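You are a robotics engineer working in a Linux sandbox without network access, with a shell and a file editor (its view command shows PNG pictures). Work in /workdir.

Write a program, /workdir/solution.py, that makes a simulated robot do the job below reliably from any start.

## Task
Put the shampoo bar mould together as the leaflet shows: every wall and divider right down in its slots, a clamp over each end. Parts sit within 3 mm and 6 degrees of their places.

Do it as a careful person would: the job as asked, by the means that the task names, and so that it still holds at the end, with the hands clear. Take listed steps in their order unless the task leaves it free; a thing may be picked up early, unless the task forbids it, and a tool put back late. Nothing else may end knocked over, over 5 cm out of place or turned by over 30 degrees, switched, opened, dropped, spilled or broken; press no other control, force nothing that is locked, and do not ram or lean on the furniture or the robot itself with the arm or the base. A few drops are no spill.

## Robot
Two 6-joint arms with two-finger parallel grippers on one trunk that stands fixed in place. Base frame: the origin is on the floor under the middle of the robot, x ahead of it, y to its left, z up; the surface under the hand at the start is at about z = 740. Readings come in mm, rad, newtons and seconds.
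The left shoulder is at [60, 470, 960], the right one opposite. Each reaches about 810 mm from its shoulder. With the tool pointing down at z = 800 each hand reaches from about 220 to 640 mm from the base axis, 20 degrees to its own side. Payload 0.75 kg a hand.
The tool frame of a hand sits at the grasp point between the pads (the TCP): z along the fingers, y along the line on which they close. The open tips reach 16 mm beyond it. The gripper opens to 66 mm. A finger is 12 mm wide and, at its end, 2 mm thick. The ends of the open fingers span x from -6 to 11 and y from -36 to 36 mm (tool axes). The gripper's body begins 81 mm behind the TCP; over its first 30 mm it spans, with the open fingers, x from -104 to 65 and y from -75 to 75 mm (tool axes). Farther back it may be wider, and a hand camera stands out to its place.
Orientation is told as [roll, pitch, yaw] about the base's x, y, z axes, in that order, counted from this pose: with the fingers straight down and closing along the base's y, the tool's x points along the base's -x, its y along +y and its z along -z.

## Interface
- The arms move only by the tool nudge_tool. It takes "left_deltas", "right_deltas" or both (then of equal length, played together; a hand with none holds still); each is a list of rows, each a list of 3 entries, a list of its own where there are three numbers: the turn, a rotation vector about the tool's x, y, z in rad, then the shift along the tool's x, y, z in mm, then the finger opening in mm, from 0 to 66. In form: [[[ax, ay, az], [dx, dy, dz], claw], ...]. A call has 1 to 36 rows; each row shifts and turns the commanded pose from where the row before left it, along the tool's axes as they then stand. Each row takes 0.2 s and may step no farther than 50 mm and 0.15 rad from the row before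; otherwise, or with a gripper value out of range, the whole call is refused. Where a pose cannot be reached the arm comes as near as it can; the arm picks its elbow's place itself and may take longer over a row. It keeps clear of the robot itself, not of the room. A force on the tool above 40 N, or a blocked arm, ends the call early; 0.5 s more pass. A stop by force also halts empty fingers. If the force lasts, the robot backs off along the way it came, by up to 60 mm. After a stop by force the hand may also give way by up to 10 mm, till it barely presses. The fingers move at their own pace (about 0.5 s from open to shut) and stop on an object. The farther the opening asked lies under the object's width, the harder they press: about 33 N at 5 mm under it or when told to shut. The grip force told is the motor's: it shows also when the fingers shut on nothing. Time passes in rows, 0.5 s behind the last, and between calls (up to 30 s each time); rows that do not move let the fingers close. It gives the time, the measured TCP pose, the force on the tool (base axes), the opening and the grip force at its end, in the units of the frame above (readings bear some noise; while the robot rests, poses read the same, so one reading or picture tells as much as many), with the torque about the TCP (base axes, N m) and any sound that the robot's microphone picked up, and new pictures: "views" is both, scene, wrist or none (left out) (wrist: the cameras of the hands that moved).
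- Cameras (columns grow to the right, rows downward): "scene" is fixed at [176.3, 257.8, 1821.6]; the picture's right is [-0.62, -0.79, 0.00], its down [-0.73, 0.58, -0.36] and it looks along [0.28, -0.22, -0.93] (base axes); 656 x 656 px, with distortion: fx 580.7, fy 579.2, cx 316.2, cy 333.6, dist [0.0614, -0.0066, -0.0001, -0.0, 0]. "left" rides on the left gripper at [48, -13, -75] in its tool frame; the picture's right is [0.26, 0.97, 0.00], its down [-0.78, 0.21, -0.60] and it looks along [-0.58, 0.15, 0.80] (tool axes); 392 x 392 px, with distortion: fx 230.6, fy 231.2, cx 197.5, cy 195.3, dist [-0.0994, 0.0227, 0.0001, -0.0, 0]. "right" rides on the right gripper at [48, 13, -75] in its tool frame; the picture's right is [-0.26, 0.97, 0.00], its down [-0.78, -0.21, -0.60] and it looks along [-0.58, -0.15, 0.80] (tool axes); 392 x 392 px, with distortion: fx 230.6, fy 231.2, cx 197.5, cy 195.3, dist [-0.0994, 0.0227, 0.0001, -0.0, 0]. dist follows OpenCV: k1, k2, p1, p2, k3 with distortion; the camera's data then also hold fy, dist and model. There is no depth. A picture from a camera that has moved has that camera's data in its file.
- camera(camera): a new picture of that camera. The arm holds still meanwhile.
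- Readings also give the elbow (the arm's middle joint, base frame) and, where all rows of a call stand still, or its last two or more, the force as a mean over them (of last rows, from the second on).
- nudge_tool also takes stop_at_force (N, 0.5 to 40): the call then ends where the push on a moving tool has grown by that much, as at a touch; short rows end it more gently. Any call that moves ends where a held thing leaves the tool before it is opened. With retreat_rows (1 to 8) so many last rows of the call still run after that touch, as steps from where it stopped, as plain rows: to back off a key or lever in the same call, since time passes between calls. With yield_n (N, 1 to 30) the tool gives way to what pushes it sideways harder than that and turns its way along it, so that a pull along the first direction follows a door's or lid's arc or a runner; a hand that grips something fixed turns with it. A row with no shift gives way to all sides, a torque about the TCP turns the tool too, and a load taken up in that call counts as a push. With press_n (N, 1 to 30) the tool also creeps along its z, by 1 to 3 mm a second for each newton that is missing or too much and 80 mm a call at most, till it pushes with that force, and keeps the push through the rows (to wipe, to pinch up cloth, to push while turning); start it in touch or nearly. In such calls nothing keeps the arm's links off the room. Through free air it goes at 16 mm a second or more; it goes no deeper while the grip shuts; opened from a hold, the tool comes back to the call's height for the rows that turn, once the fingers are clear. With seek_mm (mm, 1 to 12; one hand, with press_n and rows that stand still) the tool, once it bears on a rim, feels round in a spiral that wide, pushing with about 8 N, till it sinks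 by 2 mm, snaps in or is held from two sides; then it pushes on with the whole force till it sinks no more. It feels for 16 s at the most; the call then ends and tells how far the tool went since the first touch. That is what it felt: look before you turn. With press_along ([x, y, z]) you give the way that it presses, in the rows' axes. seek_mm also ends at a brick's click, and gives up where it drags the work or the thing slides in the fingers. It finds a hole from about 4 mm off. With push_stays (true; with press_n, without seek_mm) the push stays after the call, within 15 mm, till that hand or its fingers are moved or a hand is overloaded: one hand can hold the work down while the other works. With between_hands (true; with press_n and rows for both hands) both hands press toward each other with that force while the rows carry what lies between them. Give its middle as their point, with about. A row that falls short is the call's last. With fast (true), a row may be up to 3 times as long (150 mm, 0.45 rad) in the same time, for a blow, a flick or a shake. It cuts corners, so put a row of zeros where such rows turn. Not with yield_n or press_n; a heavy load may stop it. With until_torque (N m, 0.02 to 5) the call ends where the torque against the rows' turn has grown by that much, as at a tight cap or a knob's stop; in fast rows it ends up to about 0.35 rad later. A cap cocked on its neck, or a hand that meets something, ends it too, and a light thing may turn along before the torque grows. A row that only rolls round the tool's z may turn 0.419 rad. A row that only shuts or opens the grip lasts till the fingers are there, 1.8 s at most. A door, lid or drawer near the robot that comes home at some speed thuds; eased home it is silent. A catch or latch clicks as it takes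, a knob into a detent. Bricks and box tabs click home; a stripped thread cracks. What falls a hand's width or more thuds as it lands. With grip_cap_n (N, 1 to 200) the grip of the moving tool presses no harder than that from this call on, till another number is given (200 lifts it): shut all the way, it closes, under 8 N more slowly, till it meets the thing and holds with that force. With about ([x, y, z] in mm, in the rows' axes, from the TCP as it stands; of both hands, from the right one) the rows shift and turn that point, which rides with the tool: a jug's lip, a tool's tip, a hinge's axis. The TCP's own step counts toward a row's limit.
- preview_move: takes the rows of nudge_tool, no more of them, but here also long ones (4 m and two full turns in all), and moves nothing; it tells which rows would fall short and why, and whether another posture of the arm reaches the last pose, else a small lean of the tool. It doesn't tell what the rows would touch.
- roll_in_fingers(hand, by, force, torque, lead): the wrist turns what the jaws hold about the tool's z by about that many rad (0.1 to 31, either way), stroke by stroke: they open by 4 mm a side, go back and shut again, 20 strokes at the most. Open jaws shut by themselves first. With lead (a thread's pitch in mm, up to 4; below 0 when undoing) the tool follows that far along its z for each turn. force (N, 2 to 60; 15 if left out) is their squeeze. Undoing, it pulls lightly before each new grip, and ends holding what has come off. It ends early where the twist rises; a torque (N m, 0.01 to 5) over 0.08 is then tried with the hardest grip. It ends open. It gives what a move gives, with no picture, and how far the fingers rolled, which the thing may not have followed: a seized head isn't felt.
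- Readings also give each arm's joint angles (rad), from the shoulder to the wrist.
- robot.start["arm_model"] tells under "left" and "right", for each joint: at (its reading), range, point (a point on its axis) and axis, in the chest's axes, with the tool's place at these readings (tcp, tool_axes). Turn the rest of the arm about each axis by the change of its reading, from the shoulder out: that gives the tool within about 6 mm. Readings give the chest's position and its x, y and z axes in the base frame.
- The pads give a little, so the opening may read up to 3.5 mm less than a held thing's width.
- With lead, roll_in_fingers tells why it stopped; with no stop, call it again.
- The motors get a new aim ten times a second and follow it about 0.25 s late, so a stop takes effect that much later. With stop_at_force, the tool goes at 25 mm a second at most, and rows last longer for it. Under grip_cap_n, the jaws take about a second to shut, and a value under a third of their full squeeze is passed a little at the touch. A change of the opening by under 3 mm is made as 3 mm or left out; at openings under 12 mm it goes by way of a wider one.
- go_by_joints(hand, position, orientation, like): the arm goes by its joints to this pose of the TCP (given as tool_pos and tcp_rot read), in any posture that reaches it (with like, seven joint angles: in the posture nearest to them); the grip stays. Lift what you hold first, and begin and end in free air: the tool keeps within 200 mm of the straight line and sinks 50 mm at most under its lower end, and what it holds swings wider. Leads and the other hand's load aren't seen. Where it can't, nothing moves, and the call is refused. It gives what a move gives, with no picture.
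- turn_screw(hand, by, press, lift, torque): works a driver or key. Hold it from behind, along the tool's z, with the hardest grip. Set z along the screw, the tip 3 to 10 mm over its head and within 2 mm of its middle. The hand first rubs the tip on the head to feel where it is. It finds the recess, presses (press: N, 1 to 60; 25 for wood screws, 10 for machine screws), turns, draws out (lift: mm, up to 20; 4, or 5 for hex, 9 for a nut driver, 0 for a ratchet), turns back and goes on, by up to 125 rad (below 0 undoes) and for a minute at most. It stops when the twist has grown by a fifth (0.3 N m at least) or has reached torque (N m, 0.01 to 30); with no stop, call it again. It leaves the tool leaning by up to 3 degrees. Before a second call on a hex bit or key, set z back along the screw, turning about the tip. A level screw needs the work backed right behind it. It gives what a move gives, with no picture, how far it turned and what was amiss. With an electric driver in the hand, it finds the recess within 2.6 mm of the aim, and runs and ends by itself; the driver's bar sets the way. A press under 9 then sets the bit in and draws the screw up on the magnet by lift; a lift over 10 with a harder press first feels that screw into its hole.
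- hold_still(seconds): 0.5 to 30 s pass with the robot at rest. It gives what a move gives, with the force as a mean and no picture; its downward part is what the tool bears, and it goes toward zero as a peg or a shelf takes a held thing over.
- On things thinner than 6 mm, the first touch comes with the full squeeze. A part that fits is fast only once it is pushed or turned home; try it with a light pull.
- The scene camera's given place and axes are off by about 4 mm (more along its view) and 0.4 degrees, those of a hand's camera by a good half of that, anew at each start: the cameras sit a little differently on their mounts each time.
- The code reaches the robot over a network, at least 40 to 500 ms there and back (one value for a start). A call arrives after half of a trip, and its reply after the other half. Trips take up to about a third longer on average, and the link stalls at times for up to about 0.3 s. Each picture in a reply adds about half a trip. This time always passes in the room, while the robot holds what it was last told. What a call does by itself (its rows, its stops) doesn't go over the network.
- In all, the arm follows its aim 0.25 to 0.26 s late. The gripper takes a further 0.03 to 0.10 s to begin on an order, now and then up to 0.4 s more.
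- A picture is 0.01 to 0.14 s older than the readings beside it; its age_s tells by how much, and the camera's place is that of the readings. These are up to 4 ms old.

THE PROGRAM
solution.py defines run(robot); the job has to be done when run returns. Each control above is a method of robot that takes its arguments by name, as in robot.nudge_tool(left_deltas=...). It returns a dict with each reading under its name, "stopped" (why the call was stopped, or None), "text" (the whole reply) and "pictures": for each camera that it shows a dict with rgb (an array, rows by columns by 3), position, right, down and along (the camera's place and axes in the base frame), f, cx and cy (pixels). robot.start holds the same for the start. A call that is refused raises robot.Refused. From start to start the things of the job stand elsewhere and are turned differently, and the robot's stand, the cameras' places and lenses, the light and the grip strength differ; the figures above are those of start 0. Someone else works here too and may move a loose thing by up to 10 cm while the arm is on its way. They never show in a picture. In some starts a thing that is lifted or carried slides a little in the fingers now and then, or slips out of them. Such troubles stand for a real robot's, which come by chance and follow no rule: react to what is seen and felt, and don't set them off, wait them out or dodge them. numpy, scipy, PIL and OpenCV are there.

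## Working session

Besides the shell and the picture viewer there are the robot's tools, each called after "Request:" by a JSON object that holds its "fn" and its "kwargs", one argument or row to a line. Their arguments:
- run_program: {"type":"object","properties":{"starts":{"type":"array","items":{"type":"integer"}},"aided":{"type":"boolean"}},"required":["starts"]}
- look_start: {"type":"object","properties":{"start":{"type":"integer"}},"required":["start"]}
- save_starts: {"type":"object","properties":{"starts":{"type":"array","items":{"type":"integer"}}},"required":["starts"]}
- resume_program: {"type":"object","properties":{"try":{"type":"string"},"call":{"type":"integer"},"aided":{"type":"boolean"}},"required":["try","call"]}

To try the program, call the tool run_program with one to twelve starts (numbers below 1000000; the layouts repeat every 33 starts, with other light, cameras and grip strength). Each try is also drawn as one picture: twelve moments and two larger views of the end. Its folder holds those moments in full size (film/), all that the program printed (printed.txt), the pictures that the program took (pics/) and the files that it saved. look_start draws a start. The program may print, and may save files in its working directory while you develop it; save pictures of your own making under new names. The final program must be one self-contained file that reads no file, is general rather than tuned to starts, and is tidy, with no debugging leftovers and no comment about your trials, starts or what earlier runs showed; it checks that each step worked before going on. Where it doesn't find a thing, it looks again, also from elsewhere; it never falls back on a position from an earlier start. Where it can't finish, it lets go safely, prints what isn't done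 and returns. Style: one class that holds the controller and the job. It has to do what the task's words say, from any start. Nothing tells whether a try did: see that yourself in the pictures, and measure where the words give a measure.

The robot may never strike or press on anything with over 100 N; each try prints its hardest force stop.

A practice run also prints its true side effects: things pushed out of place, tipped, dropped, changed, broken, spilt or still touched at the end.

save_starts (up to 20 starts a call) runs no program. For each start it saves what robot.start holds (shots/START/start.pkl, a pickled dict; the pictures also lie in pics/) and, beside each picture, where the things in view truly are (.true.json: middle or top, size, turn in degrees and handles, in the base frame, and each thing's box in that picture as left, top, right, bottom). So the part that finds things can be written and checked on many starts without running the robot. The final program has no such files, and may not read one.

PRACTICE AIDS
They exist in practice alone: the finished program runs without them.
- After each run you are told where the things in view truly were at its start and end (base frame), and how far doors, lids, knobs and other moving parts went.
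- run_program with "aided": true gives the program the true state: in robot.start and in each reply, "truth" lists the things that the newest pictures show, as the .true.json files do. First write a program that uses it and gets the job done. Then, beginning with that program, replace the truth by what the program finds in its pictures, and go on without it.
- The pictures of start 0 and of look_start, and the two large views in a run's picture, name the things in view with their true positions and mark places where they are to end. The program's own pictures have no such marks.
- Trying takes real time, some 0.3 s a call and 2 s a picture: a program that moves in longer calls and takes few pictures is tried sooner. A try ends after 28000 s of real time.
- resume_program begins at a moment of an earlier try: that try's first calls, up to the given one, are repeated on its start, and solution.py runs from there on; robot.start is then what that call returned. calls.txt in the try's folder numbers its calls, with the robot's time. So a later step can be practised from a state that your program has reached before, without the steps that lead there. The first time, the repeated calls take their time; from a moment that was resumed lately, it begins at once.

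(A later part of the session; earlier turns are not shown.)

View /workdir/v/a.png

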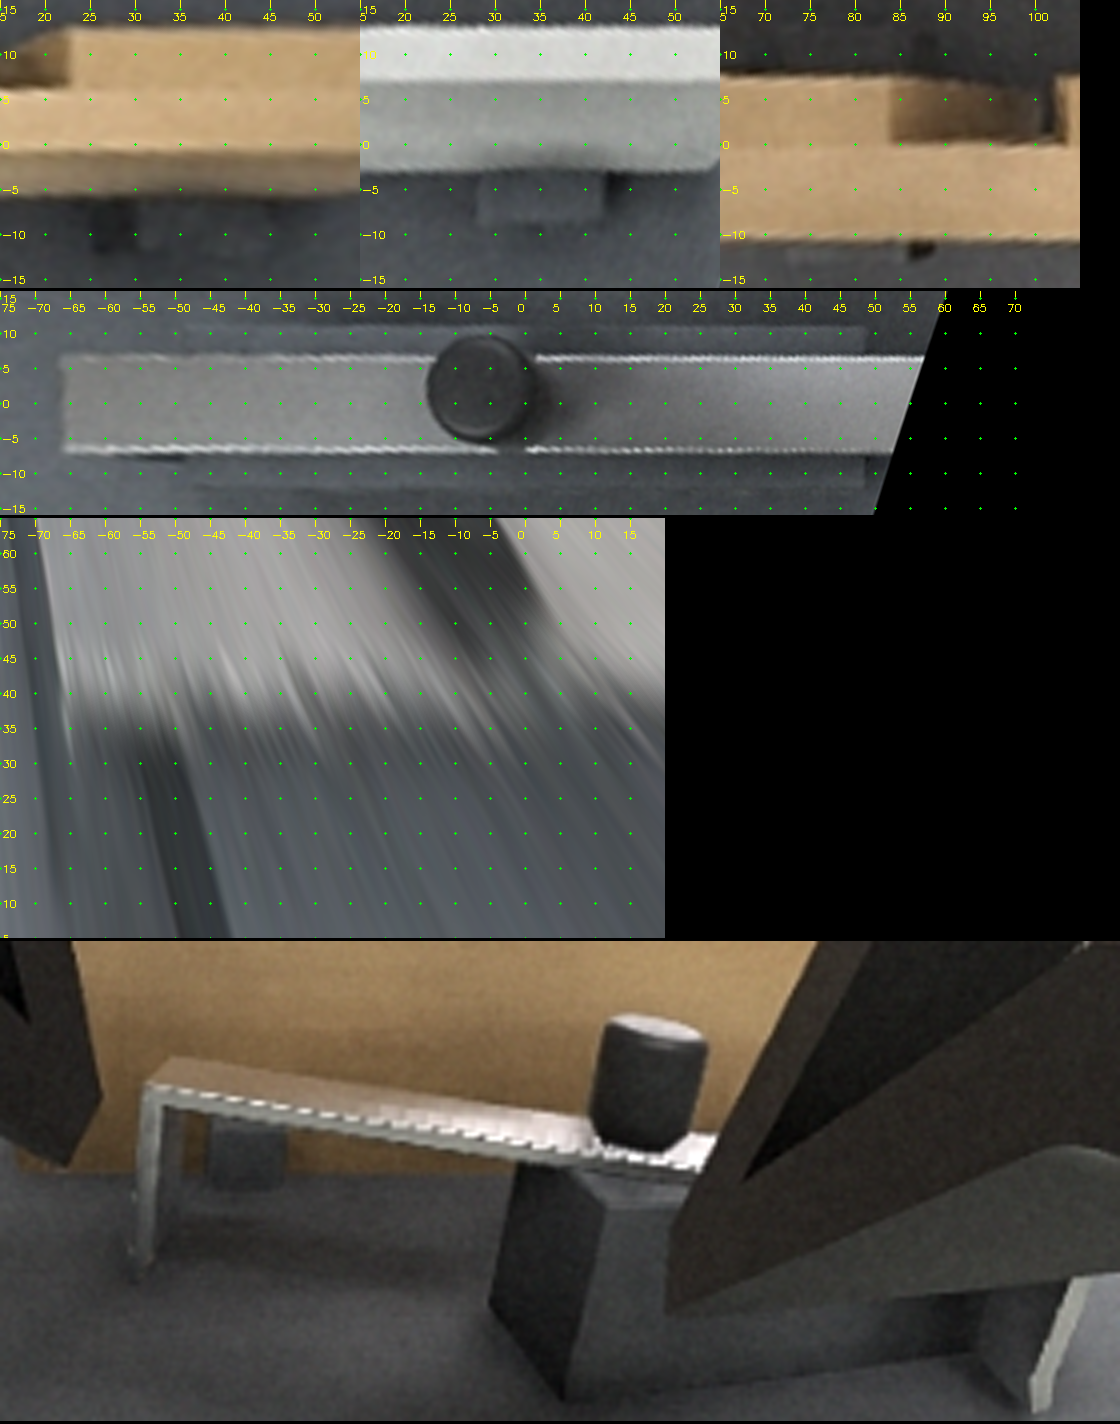

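View /workdir/v/b.png

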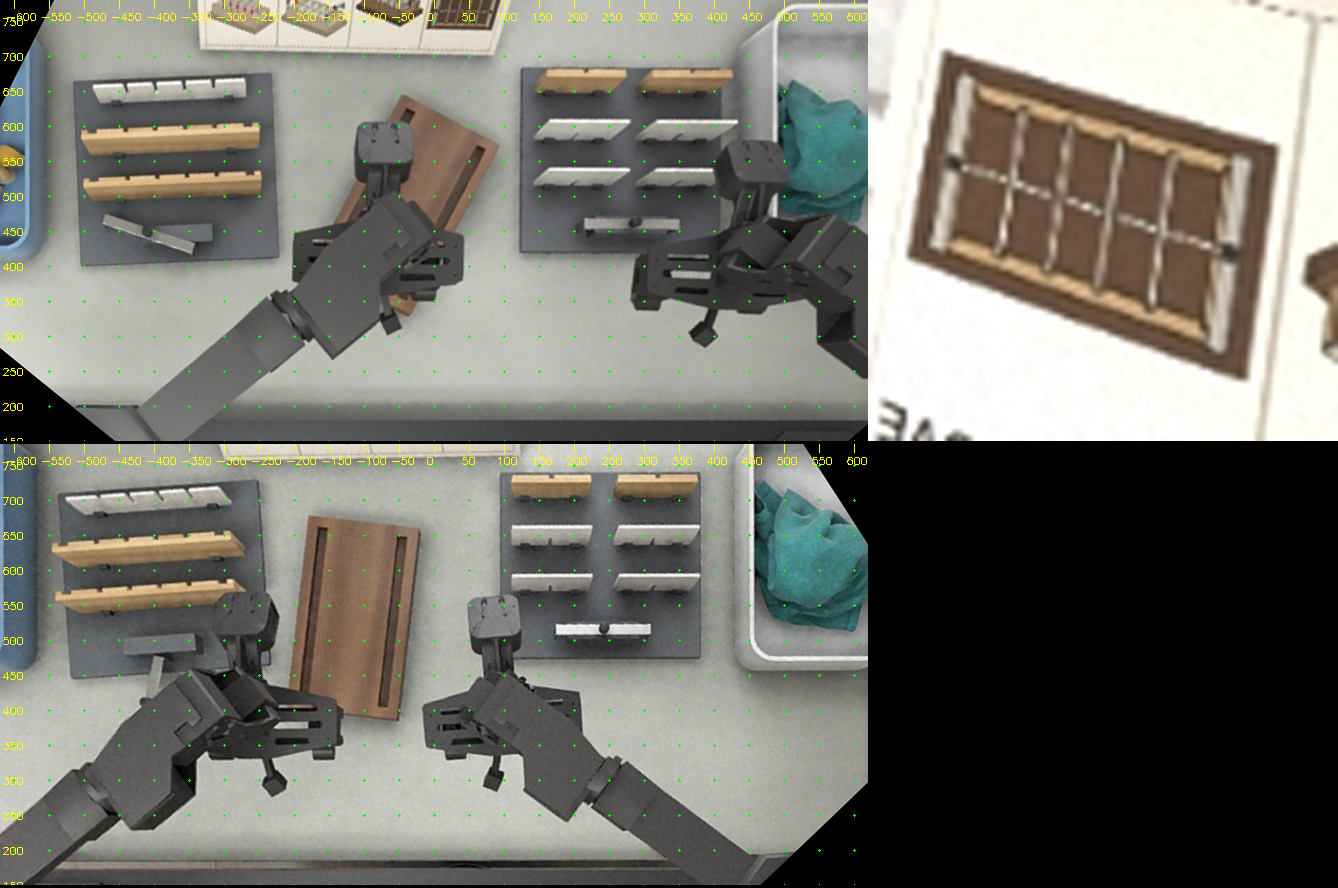

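```bash
cd /workdir; ls; cat vis.py
```

```text
an1.py
an2.py
dev.py
kin.py
lib0.py
mont.py
pics
runs
shots
solution.py
start0
t1.py
t2.py
t3.py
tab.py
v
vis.py
import numpy as np, cv2
from types import SimpleNamespace as NS

def rot(v):
    return cv2.Rodrigues(np.asarray(v, float))[0]
def rotvec(R):
    from scipy.spatial.transform import Rotation
    return Rotation.from_matrix(R).as_rotvec()
def frame(p=(0, 0, 0), r=(0, 0, 0)):
    T = np.eye(4); r = np.asarray(r, float)
    T[:3, :3] = r if r.ndim == 2 else rot(r); T[:3, 3] = p
    return T
def inv(T):
    return frame(-T[:3, :3].T @ T[:3, 3], T[:3, :3].T)
def apply(T, X):
    return np.asarray(X, float) @ T[:3, :3].T + T[:3, 3]
def twist(d):
    return frame(d[:3], d[3:])
def untwist(T):
    return np.r_[T[:3, 3], rotvec(T[:3, :3])]

def inside(boxes, X):
    return ((X[..., None, :] > boxes[:, 0]) & (X[..., None, :] < boxes[:, 1])).all(-1).any(-1)

def shape(boxes, materials, step=1.5):
    """boxes: (x0,x1,y0,y1,z0,z1)"""
    B = np.array(boxes, float).reshape(-1, 3, 2).transpose(0, 2, 1)
    P, D = [], []
    eye = np.eye(3)
    for lo, hi in B:
        for a in range(3):
            b, c = (a + 1) % 3, (a + 2) % 3
            n = max(1, int(round((hi[a] - lo[a]) / step)))
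            for u in (lo[b], hi[b]):
                for v in (lo[c], hi[c]):
                    X = np.zeros((n, 3)); X[:, a] = lo[a] + (np.arange(n) + .5) / n * (hi[a] - lo[a]) + 1e-3; X[:, b] = u; X[:, c] = v
                    k = sum(inside(B, X + .1 * (s * eye[b] + t * eye[c])).astype(int) for s in (-1, 1) for t in (-1, 1))
                    X = X[k % 2 == 1]
                    P.append(X); D.append(np.tile(eye[a], (len(X), 1)))
    mats = np.broadcast_to(materials, len(B))
    return NS(boxes=B, materials=mats, points=np.vstack(P), along=np.vstack(D), step=step)

def slotted(L, T, H, slots, depth):
    """plate with vertical slots in its +y face"""
    bx = [(-L/2, L/2, -T/2, T/2 - depth, -H/2, H/2)]
    xs = [-L/2] + [e for c, w in slots for e in (c - w/2, c + w/2)] + [L/2]
    return bx + [(a, b, T/2 - depth, T/2, -H/2, H/2) for a, b in zip(xs[::2], xs[1::2])]

def project(cam, X):
    z = np.maximum(X[..., 2], 1e-3)
    x, y = X[..., 0] / z, X[..., 1] / z
    r2 = np.minimum(x * x + y * y, 3.0)
    k = 1 + r2 * (cam['dist'][0] + r2 * cam['dist'][1])
    return np.stack([cam['f'] * x * k + cam['cx'], cam['fy'] * y * k + cam['cy']], -1)
def unproject(cam, uv):
    d = np.stack([(uv[..., 0] - cam['cx']) / cam['f'], (uv[..., 1] - cam['cy']) / cam['fy']], -1)
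    x = d
    for _ in range(8):
        r2 = (x * x).sum(-1, keepdims=True)
        x = d / (1 + r2 * (cam['dist'][0] + r2 * cam['dist'][1]))
    return np.concatenate([x, np.ones_like(x[..., :1])], -1)
def camera_pose(cam):
    U, _, V = np.linalg.svd(np.array([cam['right'], cam['down'], cam['along']], float).T)
    return frame(cam['position'], U @ V)

TABLE, BROWN, TAN, WHITE, BOARD, STEEL, BLACK = range(7)
# lightness, red against blue, green against both (logarithms)
COLOURS = np.array([[0, .03, .04], [-.6, .75, -.04], [-.05, .75, .1], [.15, .03, 0], [-.9, -.08, 0], [0, 0, 0], [-1.5, 0, 0]])
OPPONENT = np.array([[.33, .34, .33], [1, 0, -1], [-.5, 1, -.5]])
FINGER_WIDTHS = (4, 30, 66)
FINGER_OUTLINES = np.array([
    [[(-9, 400), (-9, 180), (50, 163), (198, 141), (196, 160), (144, 400)], [(207, 400), (201, 162), (208, 145), (330, 226), (400, 236), (400, 400)]],
    [[(-9, 400), (-9, 154), (25, 160), (166, 134), (166, 152), (74, 400)], [(250, 400), (229, 173), (238, 152), (360, 232), (400, 238), (400, 400)]],
    [[(-9, 400), (-9, 135), (10, 133), (122, 123), (122, 148), (10, 400)], [(304, 400), (266, 182), (277, 163), (380, 220), (400, 220), (400, 400)]]], float)
TABLE_Z = 740.0

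def finger_mask(cam, hand, width):
    w = [np.interp(width, FINGER_WIDTHS, e) for e in np.eye(3)]
    outline = np.tensordot(w, FINGER_OUTLINES, 1)
    if hand == 'right':
        outline[..., 0] = 2 * cam['cx'] - outline[..., 0]
    mask = np.zeros(cam['rgb'].shape[:2], np.uint8)
    for o in outline:
        cv2.fillPoly(mask, [o.round().astype(np.int32)], 1)
    return cv2.dilate(mask, np.ones((9, 9), np.uint8)) > 0

def body(name, shape_, local, parent=None, sigma=None):
    return NS(name=name, shape=shape_, local=local, parent=parent, sigma=sigma)
def world(b):
    return b.local if b.parent is None else world(b.parent) @ b.local
def chain(b):
    return [] if b is None else [b] + chain(b.parent)

def cast(origin, rays, bodies):
    """first hit of each ray: distance, material, face normal, body index"""
    dist = np.where(rays[:, 2] < -1e-6, (TABLE_Z - 6 - origin[2]) / np.minimum(rays[:, 2], -1e-6), 1e6)
    mat = np.full(len(rays), TABLE); normal = np.tile([0., 0, 1], (len(rays), 1)); who = np.full(len(rays), -1)
    for i, b in enumerate(bodies):
        T = world(b); B = b.shape.boxes - apply(inv(T), origin)
        d = rays @ T[:3, :3]
        r = 1 / np.where(np.abs(d) < 1e-9, 1e-9, d)
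        t1, t2 = B[:, 0].min(0) * r, B[:, 1].max(0) * r
        k = np.flatnonzero(np.maximum(np.minimum(t1, t2).max(1), 0) < np.maximum(t1, t2).min(1))
        if not len(k):
            continue
        t1, t2 = B[:, 0] * r[k, None], B[:, 1] * r[k, None]
        lo = np.minimum(t1, t2); near = lo.max(2)
        near[(near > np.maximum(t1, t2).min(2)) | (near < 0)] = np.inf
        j = near.argmin(1); n = np.arange(len(k))
        ok = near[n, j] < dist[k]
        k, j, n = k[ok], j[ok], n[ok]
        axis = lo[n, j].argmax(1)
        dist[k] = near[n, j]; mat[k] = b.shape.materials[j]; who[k] = i
        normal[k] = -T[:3, :3].T[axis] * np.sign(d[k, axis])[:, None]
    return dist, mat, normal, who

def sample(img, uv):
    flat = uv.reshape(len(uv), -1, 2).astype(np.float32)
    return cv2.remap(img, flat[..., 0], flat[..., 1], cv2.INTER_LINEAR, borderMode=cv2.BORDER_REPLICATE).reshape(uv.shape[:-1] + img.shape[2:])

def find_edges(view, bodies, reach):
    """visible model edge points of one view, each with the likely picture edges across it"""
    cam, Tc = view.cam, world(view.body)
    Ti = inv(Tc); h, w = view.mask.shape
    X, D, own = [], [], []
    for i, b in enumerate(bodies):
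        T = world(b)
        P, A = apply(T, b.shape.points), b.shape.along @ T[:3, :3].T
        C = apply(Ti, P); uv = project(cam, C)
        ok = (C[:, 2] > 15) & (np.hypot(C[:, 0], C[:, 1]) < 1.6 * C[:, 2]) & (uv > 4).all(1) & (uv < [w - 5, h - 5]).all(1)
        length = np.linalg.norm(project(cam, apply(Ti, P + A * b.shape.step)) - uv, axis=1)
        ok &= (np.arange(len(P)) * .618034) % 1 < length / view.spacing
        k = np.flatnonzero(ok)
        k = k[~view.mask[uv[k, 1].round().astype(int), uv[k, 0].round().astype(int)]]
        X.append(P[k]); D.append(A[k]); own.append(np.full(len(k), i))
    X, D, own = np.vstack(X), np.vstack(D), np.concatenate(own)
    o = Tc[:3, 3]
    k = cast(o, X - o, bodies)[0] > 1 - 1.0 / np.linalg.norm(X - o, axis=1)
    X, D, own = X[k], D[k], own[k]
    if len(X) < 3:
        return None
    uv = project(cam, apply(Ti, X))
    t = project(cam, apply(Ti, X + .5 * D)) - uv
    t /= np.linalg.norm(t, axis=1, keepdims=True) + 1e-9
    n = t[:, ::-1] * [1, -1]
    (d1, m1, n1, w1), (d2, m2, n2, w2) = [cast(o, unproject(cam, uv + s * n) @ Tc[:3, :3].T, bodies) for s in (-1.2, 1.2)]
    depth = apply(Ti, X)[:, 2]
    k = (m1 != m2) | (np.abs((n1 * n2).sum(1)) < .9)
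    k &= np.minimum(d1, d2) > depth * .93
    k &= (w1 == own) | (w2 == own)
    X, own, uv, t, n, m1, m2, n1, n2 = [a[k] for a in (X, own, uv, t, n, m1, m2, n1, n2)]
    if len(X) < 3:
        return None
    expect = COLOURS[m2] - COLOURS[m1]
    expect[:, 0] += .3 * (np.abs(n2[:, 2]) - np.abs(n1[:, 2]))
    s = np.arange(-reach - 2, reach + 2.1, .5)
    grid = uv[:, None, None] + s[:, None, None] * n[:, None, None] + np.array([-1.3, 0, 1.3])[:, None] * t[:, None, None]
    rgb = sample(view.image, grid).mean(2)
    slope = np.linalg.norm(rgb[:, 5:-3] - rgb[:, 3:-5], axis=2)
    log = np.log(rgb + 8) @ OPPONENT.T
    step = log[:, 7:-1] - log[:, 1:-7]
    hue = np.linalg.norm(expect[:, 1:], axis=1)[:, None]
    by_hue = np.einsum('nsk,nk->ns', step[..., 1:], expect[:, 1:]) / np.maximum(hue, .1)
    light = step[..., 0]
    sure = np.clip(np.abs(expect[:, :1]) / .5, 0, 1) * np.where((m1 == STEEL) | (m2 == STEEL), .3, 1)[:, None]
    by_light = np.abs(light) * np.where(light * expect[:, :1] > 0, 1, 1 - sure)
    foreign = np.exp(-(step[..., 1] / (.25 + .5 * np.abs(light))) ** 2)
    score = np.where(hue > .4, np.tanh(np.maximum(by_hue, 0) / .3), np.tanh(by_light / .25) * foreign * np.where(m1 == m2, .6, 1)[:, None])
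    a, b, c = slope[:, :-2], slope[:, 1:-1], slope[:, 2:]
    peak = (b > a) & (b >= c) & (b > 4)
    peak &= sample(view.mask.astype(np.float32), grid[:, 5:-5, 1]) < .5
    score = np.where(peak, score[:, 1:-1], 0)
    place = s[5:-5] + .25 * (a - c) / np.minimum(a - 2 * b + c, -1e-6) * peak
    best = np.argsort(-score, 1)[:, :3 + int(reach // 6)]
    return NS(X=X, own=own, uv=uv, n=n, place=np.take_along_axis(place, best, 1), score=np.take_along_axis(score, best, 1))

def jacobian(view, e, bodies, free):
    Ti = inv(world(view.body))
    G = np.stack([((project(view.cam, apply(Ti, e.X + .1 * d)) - e.uv) * e.n).sum(1) / .1 for d in np.eye(3)], 1)
    J = np.zeros((len(G), 6 * len(free)))
    for i, f in enumerate(free):
        T = world(f)
        sign = np.array([any(f is a for a in chain(b)) for b in bodies], float)[e.own] - any(f is a for a in chain(view.body))
        J[:, 6 * i:6 * i + 6] = sign[:, None] * np.hstack([G @ T[:3, :3], np.cross(e.X - T[:3, 3], G) @ T[:3, :3]])
    return J

def fit(views, bodies, free, reaches=(14, 6, 3), starts=24, noise=1.2):
    """free: (body, six standard deviations in its own axes)"""
    movers = [b for b, _ in free]
    sigma = np.concatenate([np.asarray(s, float) for _, s in free])
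    origin = [b.local for b in movers]
    x = np.zeros(len(sigma)); rng = np.random.default_rng(0)
    for turn, reach in enumerate(reaches):
        found = [(v, find_edges(v, bodies, reach)) for v in views]
        found = [(v, e) for v, e in found if e is not None]
        if not found:
            return None
        K = max(e.place.shape[1] for _, e in found)
        J = np.vstack([jacobian(v, e, bodies, movers) for v, e in found]) * sigma
        place, score, own = [np.concatenate([getattr(e, a) for _, e in found]) for a in ('place', 'score', 'own')]
        use = np.flatnonzero(sigma > 0); J = J[:, use]
        d = np.zeros((starts if turn == 0 else 1, len(use)))
        d[1:] = rng.normal(size=d[1:].shape)
        spread = np.sqrt(((d @ J.T) ** 2).mean(1, keepdims=True))
        d *= np.minimum(1, .5 * reach / (spread + 1e-9))
        for s in np.geomspace(max(.7, reach / 4), .7, 9):
            r = place - (d @ J.T)[..., None]
            w = score * np.exp(-.5 * (r / s) ** 2)
            total = w.sum(2)
            weight = total / (total + .15) * score.max(1) / max(s, noise) ** 2
            pull = (w * r).sum(2) / (total + 1e-9) * weight
            H = (J.T * weight[:, None]) @ J + np.eye(len(use))
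            d = d + np.linalg.solve(H, (pull @ J - (x[use] + d))[..., None])[..., 0]
        r = place - (d @ J.T)[..., None]
        match = (score * np.exp(-.5 * r ** 2)).max(2)
        i = np.argmax(match.sum(1) - ((x[use] + d) ** 2).sum(1))
        x[use] += d[i]
        for k, b in enumerate(movers):
            b.local = origin[k] @ twist((x * sigma)[6 * k:6 * k + 6])
    hit = ((np.abs(r[i]) < 1.3) & (score > .15)).any(1)
    std = np.zeros(len(sigma)); std[use] = np.sqrt(np.diag(np.linalg.inv(H[i]))) * sigma[use]
    return NS(hits={b.name: int(hit[own == k].sum()) for k, b in enumerate(bodies)}, seen={b.name: int((own == k).sum()) for k, b in enumerate(bodies)},
              std={b.name: s for b, s in zip(movers, std.reshape(-1, 6))}, moved={b.name: s for b, s in zip(movers, (x * sigma).reshape(-1, 6))},
              score=match[i].sum(), found=found, hit=hit)

def make_view(cam, holder, mask=None, spacing=3.0):
    return NS(cam=cam, body=holder, image=cam['rgb'].astype(np.float32), spacing=spacing,
              mask=np.zeros(cam['rgb'].shape[:2], bool) if mask is None else mask)
```

```bash
cd /workdir; cat dev.py; cat t2.py; cat lib0.py; cat kin.py; cat tab.py; cat shots/0/pics/000_scene.true.json | head -c 6000
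```

```text
from vis import *
import json,pickle,glob,os
np.set_printoptions(precision=2,suppress=True,linewidth=170)
def load(path):
    c=json.load(open(path+'.json')); c['rgb']=cv2.imread(path+'.png')[...,::-1].copy(); return c
def ortho(cam,Tc,Tp,xr,yr,s=6,grid=10):
    """orthophoto of plane z=0 of frame Tp"""
    xs=np.arange(xr[0],xr[1],1/s);ys=np.arange(yr[1],yr[0],-1/s)
    X=np.stack(list(np.meshgrid(xs,ys))+[np.zeros((len(ys),len(xs)))],-1)
    uv=project(cam,apply(inv(Tc)@Tp,X)).astype(np.float32)
    im=cv2.remap(cam['rgb'][...,::-1].copy(),uv[...,0],uv[...,1],cv2.INTER_CUBIC)
    if grid:
        for x in range(int(np.ceil(xr[0]/grid))*grid,int(xr[1]),grid):
            u=int(round((x-xr[0])*s)); cv2.line(im,(u,0),(u,8),(0,255,255)); cv2.putText(im,str(x),(u-8,20),0,0.35,(0,255,255))
            for y in range(int(np.ceil(yr[0]/grid))*grid,int(yr[1])+1,grid):
                v=int(round((yr[1]-y)*s)); cv2.circle(im,(u,v),1,(0,255,0),-1)
        for y in range(int(np.ceil(yr[0]/grid))*grid,int(yr[1]),grid):
            v=int(round((yr[1]-y)*s)); cv2.putText(im,str(y),(2,v+4),0,0.35,(0,255,255))
    return im
def stack(ims,path):
    w=max(i.shape[1] for i in ims)
    cv2.imwrite(path,np.vstack([np.pad(i,((0,3),(0,w-i.shape[1]),(0,0))) for i in ims]))
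def draw(view,bodies,sc=1.25,text=''):
    im=cv2.resize(view.cam['rgb'][...,::-1],None,fx=sc,fy=sc,interpolation=cv2.INTER_CUBIC)
    e=find_edges(view,bodies,3)
    if e is not None:
        hit=((np.abs(e.place)<1.3)&(e.score>.15)).any(1)
        for u,h in zip((e.uv+.5)*sc-.5,hit):
            cv2.circle(im,(int(round(u[0])),int(round(u[1]))),0 if sc<1.9 else 1,(0,255,0) if h else (0,0,255),-1)
    cv2.putText(im,text,(4,14),0,0.45,(0,255,255),1)
    return im
def grid(ims,cols,path):
    ims=list(ims)
    while len(ims)%cols: ims.append(np.zeros_like(ims[0]))
    cv2.imwrite(path,np.vstack([np.hstack(ims[i:i+cols]) for i in range(0,len(ims),cols)]))
def mount(h):
    s=-1 if h=='left' else 1
    return camera_pose(dict(position=[48,13*s,-75],right=[-.26*s,.97,0],down=[-.78,-.21*s,-.6],along=[-.58,-.15*s,.8]))
from dev import *
import time
def box(L,W,H): return [(-L/2,L/2,-W/2,W/2,-H/2,H/2)]
SH={'side':shape(box(240,12,62),TAN),'end':shape(box(108,10,50),TAN),'long':shape(box(209,4,50),WHITE),'short':shape(box(109,4,62),WHITE),
 'board':shape([(-142.5,142.5,-132.5,132.5,0,9)],BOARD),
 'base':shape([(-135,135,-78,78,0,24)],BROWN)}
def scene():
    L=body('L',SH['board'],frame((536,376,740),(0,0,np.radians(-88))));R=body('R',SH['board'],frame((548,-259,740),(0,0,np.radians(-90.3))))
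    B=body('base',SH['base'],frame((481,50,740),(0,0,np.radians(-28))))
    bs=[L,R,B]
    for n,k,p,x,y,H in[('s1','side',L,0,-35,62),('s2','side',L,0,30,62),('l','long',L,0,100,50),('e1','end',R,-72,100,50),('e2','end',R,72,100,50),('d1','short',R,-72,-35,62),('d2','short',R,72,-35,62),('d3','short',R,-72,30,62),('d4','short',R,72,30,62)]:
        bs.append(body(n,SH[k],frame((x,y,9+H/2)),p))
    return bs
def run(n,bs,w=66,run='005_start0'):
    cam=load(f'runs/{run}/pics/'+n);h=n[4:]
    M=mount(h);Tt=camera_pose(cam)@inv(M)
    tool=body('tool',None,Tt);cb=body('cam',None,M,tool)
    v=make_view(cam,cb,finger_mask(cam,h,w))
    t=time.time();r=fit([v],bs,[(tool,[4,4,4,.03,.03,.03])],reaches=(20,8,4))
    r2=fit([v],bs,[(tool,[4,4,4,.03,.03,.03])]+[(b,[1,.7,0,0.01,0,.005]) for b in bs[3:]],reaches=(4,3),starts=1)
    D=tool.local@inv(Tt)
    print(n,'dp',tool.local[:3,3]-Tt[:3,3],'dr',np.degrees(rotvec(D[:3,:3])),sum(r2.hits.values()),sum(r2.seen.values()),'%.2f'%(time.time()-t))
    return v
if __name__=='__main__':
    ims=[]
    for f in sorted(glob.glob('runs/005_start0/pics/*t.png')):
        n=os.path.basename(f)[:-4];bs=scene();v=run(n,bs);ims.append(draw(v,bs,1,n))
    grid(ims[:16],4,'v/a.png')
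import numpy as np, pickle
from scipy.spatial.transform import Rotation as Rot
R0=np.diag([-1.,1,-1])
def rpy2R(r): return Rot.from_euler('xyz',r).as_matrix()@R0
class C:
    def __init__(s,robot):
        s.r=robot; s.last=robot.start; s.log=[]
        s.cmd={h:s.pose(h) for h in('left','right')}
        s.claw={'left':66,'right':66}
    def pose(s,h): return np.array(s.last[h+'_tool_pos'],float), rpy2R(s.last[h+'_tcp_rot'])
    def rows(s,h,p,R,step=30,claw=None,frm=None):
        p0,Ra=frm or s.cmd[h]
        rv=Rot.from_matrix(Ra.T@R).as_rotvec()
        n=int(max(1,np.ceil(np.linalg.norm(p-p0)/step),np.ceil(np.linalg.norm(rv)/0.13)))
        out=[];Rc=Ra
        if claw is not None: s.claw[h]=claw
        for i in range(n):
            out.append([list(rv/n),list(Rc.T@(p-p0)/n),s.claw[h]])
            Rc=Rc@Rot.from_rotvec(rv/n).as_matrix()
        return out
    def go(s,h,p,rpy=(0,0,0),views=None,claw=None,step=30,**k):
        p=np.array(p,float);R=rpy2R(rpy)
        rows=s.rows(h,p,R,step,claw)
        if views: k['views']=views
        s.last=s.r.nudge_tool(**{h+'_deltas':rows},**k)
        s.cmd[h]=(p,R)
        s.rep(h,f'go {p} {np.round(rpy,3)}')
        return s.last
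    def rep(s,h,t=''):
        l=s.last; s.log.append(l)
        print(f"{l['time_s']:.1f}",h,t,'->',l[h+'_tool_pos'],l[h+'_tcp_rot'],'F',l[h+'_contact_force'],'w',l[h+'_width'],l[h+'_finger_force'],l['stopped'])
    def save(s): pickle.dump(s.log,open('log.pkl','wb'))
import numpy as np
from scipy.spatial.transform import Rotation as Rot
R0=np.diag([-1.,1,-1])
def rv2R(v): return Rot.from_rotvec(v).as_matrix()
def R2rv(R): return Rot.from_matrix(R).as_rotvec()
def rpy2R(r): return Rot.from_euler('xyz',r).as_matrix()@R0
def R2rpy(R): return Rot.from_matrix(R@R0).as_euler('xyz')
J=[0,1,3,4,5,6]
class Arm:
    def __init__(s,start,h):
        m=start['arm_model'][h]; c=np.array(start['chest position'])
        s.q0=np.array(m['at'])[J]; s.pt=np.array(m['point'])[J]+c; s.ax=np.array(m['axis'])[J]
        s.ax/=np.linalg.norm(s.ax,axis=1)[:,None]
        s.lim=np.array(m['range'])[J]; s.p0=np.array(m['tcp'])+c
        s.R0=Rot.from_matrix(np.array(m['tool_axes']).T).as_matrix()
    def fk(s,q,jac=False):
        R=np.eye(3);t=np.zeros(3);A=[];P=[]
        for i in range(6):
            A.append(R@s.ax[i]);P.append(R@s.pt[i]+t)
            Ri=rv2R(s.ax[i]*(q[i]-s.q0[i])); t=t+R@(s.pt[i]-Ri@s.pt[i]); R=R@Ri
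        p=R@s.p0+t; R=R@s.R0
        if not jac: return p,R
        A=np.array(A);P=np.array(P)
        return p,R,np.vstack([np.cross(A,p-P).T,A.T])
    def ik(s,p,R,q):
        q=np.array(q,float)
        for i in range(60):
            pp,RR,Jm=s.fk(q,True)
            e=np.r_[p-pp,200*R2rv(R@RR.T)]; Jm[3:]*=200
            if np.abs(e).max()<1e-3: break
            d=np.linalg.solve(Jm.T@Jm+4*np.eye(6),Jm.T@e)
            q=np.clip(q+d*min(1,0.3/np.abs(d).max()),s.lim[:,0],s.lim[:,1])
        return q,np.linalg.norm(e)
import json,sys,pickle
from collections import Counter
for s in range(40):
    th={}
    for c in ['scene','left','right']:
        for t in json.load(open(f'shots/{s}/pics/000_{c}.true.json'))['things']:
            if 'centre' in t and 'size' in t: th[(t['name'],tuple(t['centre']))]=t
    d=pickle.load(open(f'shots/{s}/start.pkl','rb'))
    print('start',s,'cam',d['pictures']['scene']['position'],d['pictures']['scene']['f'],d['pictures']['left']['f'], d['chest position'])
    for k in sorted(th):
        t=th[k]
        if t['name'] in('mould base','mould clamp','parts board'): print('   ',t['name'],t['centre'],t['size'],t['yaw'],t['tilt'],t['foot_top_z'])
    c=Counter(k[0] for k in th)
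    print('   ',[c[n] for n in ['mould side','mould end','long divider','short divider']], [n for n in c if not any(w in n for w in ['mould','divider','board'])])
{"time_s": 0.0, "things": [{"name": "mould base", "centre": [481.0, 50.0, 752.0], "size": [270.0, 156.0, 24.0], "yaw": -28.0, "tilt": 0, "foot_top_z": [740.0, 764.0], "box": [255, 284, 359, 418]}, {"name": "mould side", "centre": [501.0, 375.0, 780.0], "size": [240.0, 12.0, 62.0], "yaw": -88.0, "tilt": 0, "foot_top_z": [749.0, 811.0], "box": [89, 397, 213, 495]}, {"name": "mould end", "centre": [649.0, -188.0, 774.0], "size": [108.0, 10.0, 50.0], "yaw": -90.0, "tilt": 0, "foot_top_z": [749.0, 799.0], "box": [324, 203, 368, 245]}, {"name": "mould clamp", "centre": [448.0, -258.0, 774.0], "size": [134.0, 14.0, 46.0], "yaw": -90.0, "tilt": 0, "foot_top_z": [751.0, 797.0], "box": [407, 251, 462, 297]}, {"name": "mould side", "centre": [565.0, 378.0, 780.0], "size": [240.0, 12.0, 62.0], "yaw": -88.0, "tilt": 0, "foot_top_z": [749.0, 811.0], "box": [69, 371, 193, 467]}, {"name": "mould end", "centre": [648.0, -332.0, 774.0], "size": [108.0, 10.0, 50.0], "yaw": -90.0, "tilt": 0, "foot_top_z": [749.0, 799.0], "box": [376, 167, 420, 209]}, {"name": "mould clamp", "centre": [435.0, 411.0, 774.0], "size": [134.0, 14.0, 46.0], "yaw": 72.0, "tilt": 0, "foot_top_z": [751.0, 797.0], "box": [119, 471, 199, 508]}, {"name": "long divider", "centre": [635.0, 381.0, 774.0], "size": [209.0, 4.0, 50.0], "yaw": -88.0, "tilt": 0, "foot_top_z": [749.0, 799.0], "box": [59, 353, 164, 432]}, {"name": "short divider", "centre": [514.0, -187.0, 780.0], "size": [109.0, 4.0, 62.0], "yaw": -90.0, "tilt": 0, "foot_top_z": [749.0, 811.0], "box": [366, 246, 411, 290]}, {"name": "short divider", "centre": [513.0, -331.0, 780.0], "size": [109.0, 4.0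, 62.0], "yaw": -90.0, "tilt": 0, "foot_top_z": [749.0, 811.0], "box": [418, 216, 459, 251]}, {"name": "short divider", "centre": [579.0, -187.0, 780.0], "size": [109.0, 4.0, 62.0], "yaw": -90.0, "tilt": 0, "foot_top_z": [749.0, 811.0], "box": [345, 223, 390, 268]}, {"name": "short divider", "centre": [578.0, -331.0, 780.0], "size": [109.0, 4.0, 62.0], "yaw": -90.0, "tilt": 0, "foot_top_z": [749.0, 811.0], "box": [398, 186, 443, 230]}, {"name": "parts board", "centre": [548.0, -259.0, 759.0], "size": [285.0, 265.0, 38.0], "yaw": -90.0, "tilt": 0, "foot_top_z": [740.0, 778.0], "box": [310, 169, 485, 330]}, {"name": "parts board", "centre": [536.0, 376.0, 759.0], "size": [285.0, 265.0, 38.0], "yaw": -88.0, "tilt": 0, "foot_top_z": [740.0, 778.0], "box": [42, 339, 253, 547]}]}
```

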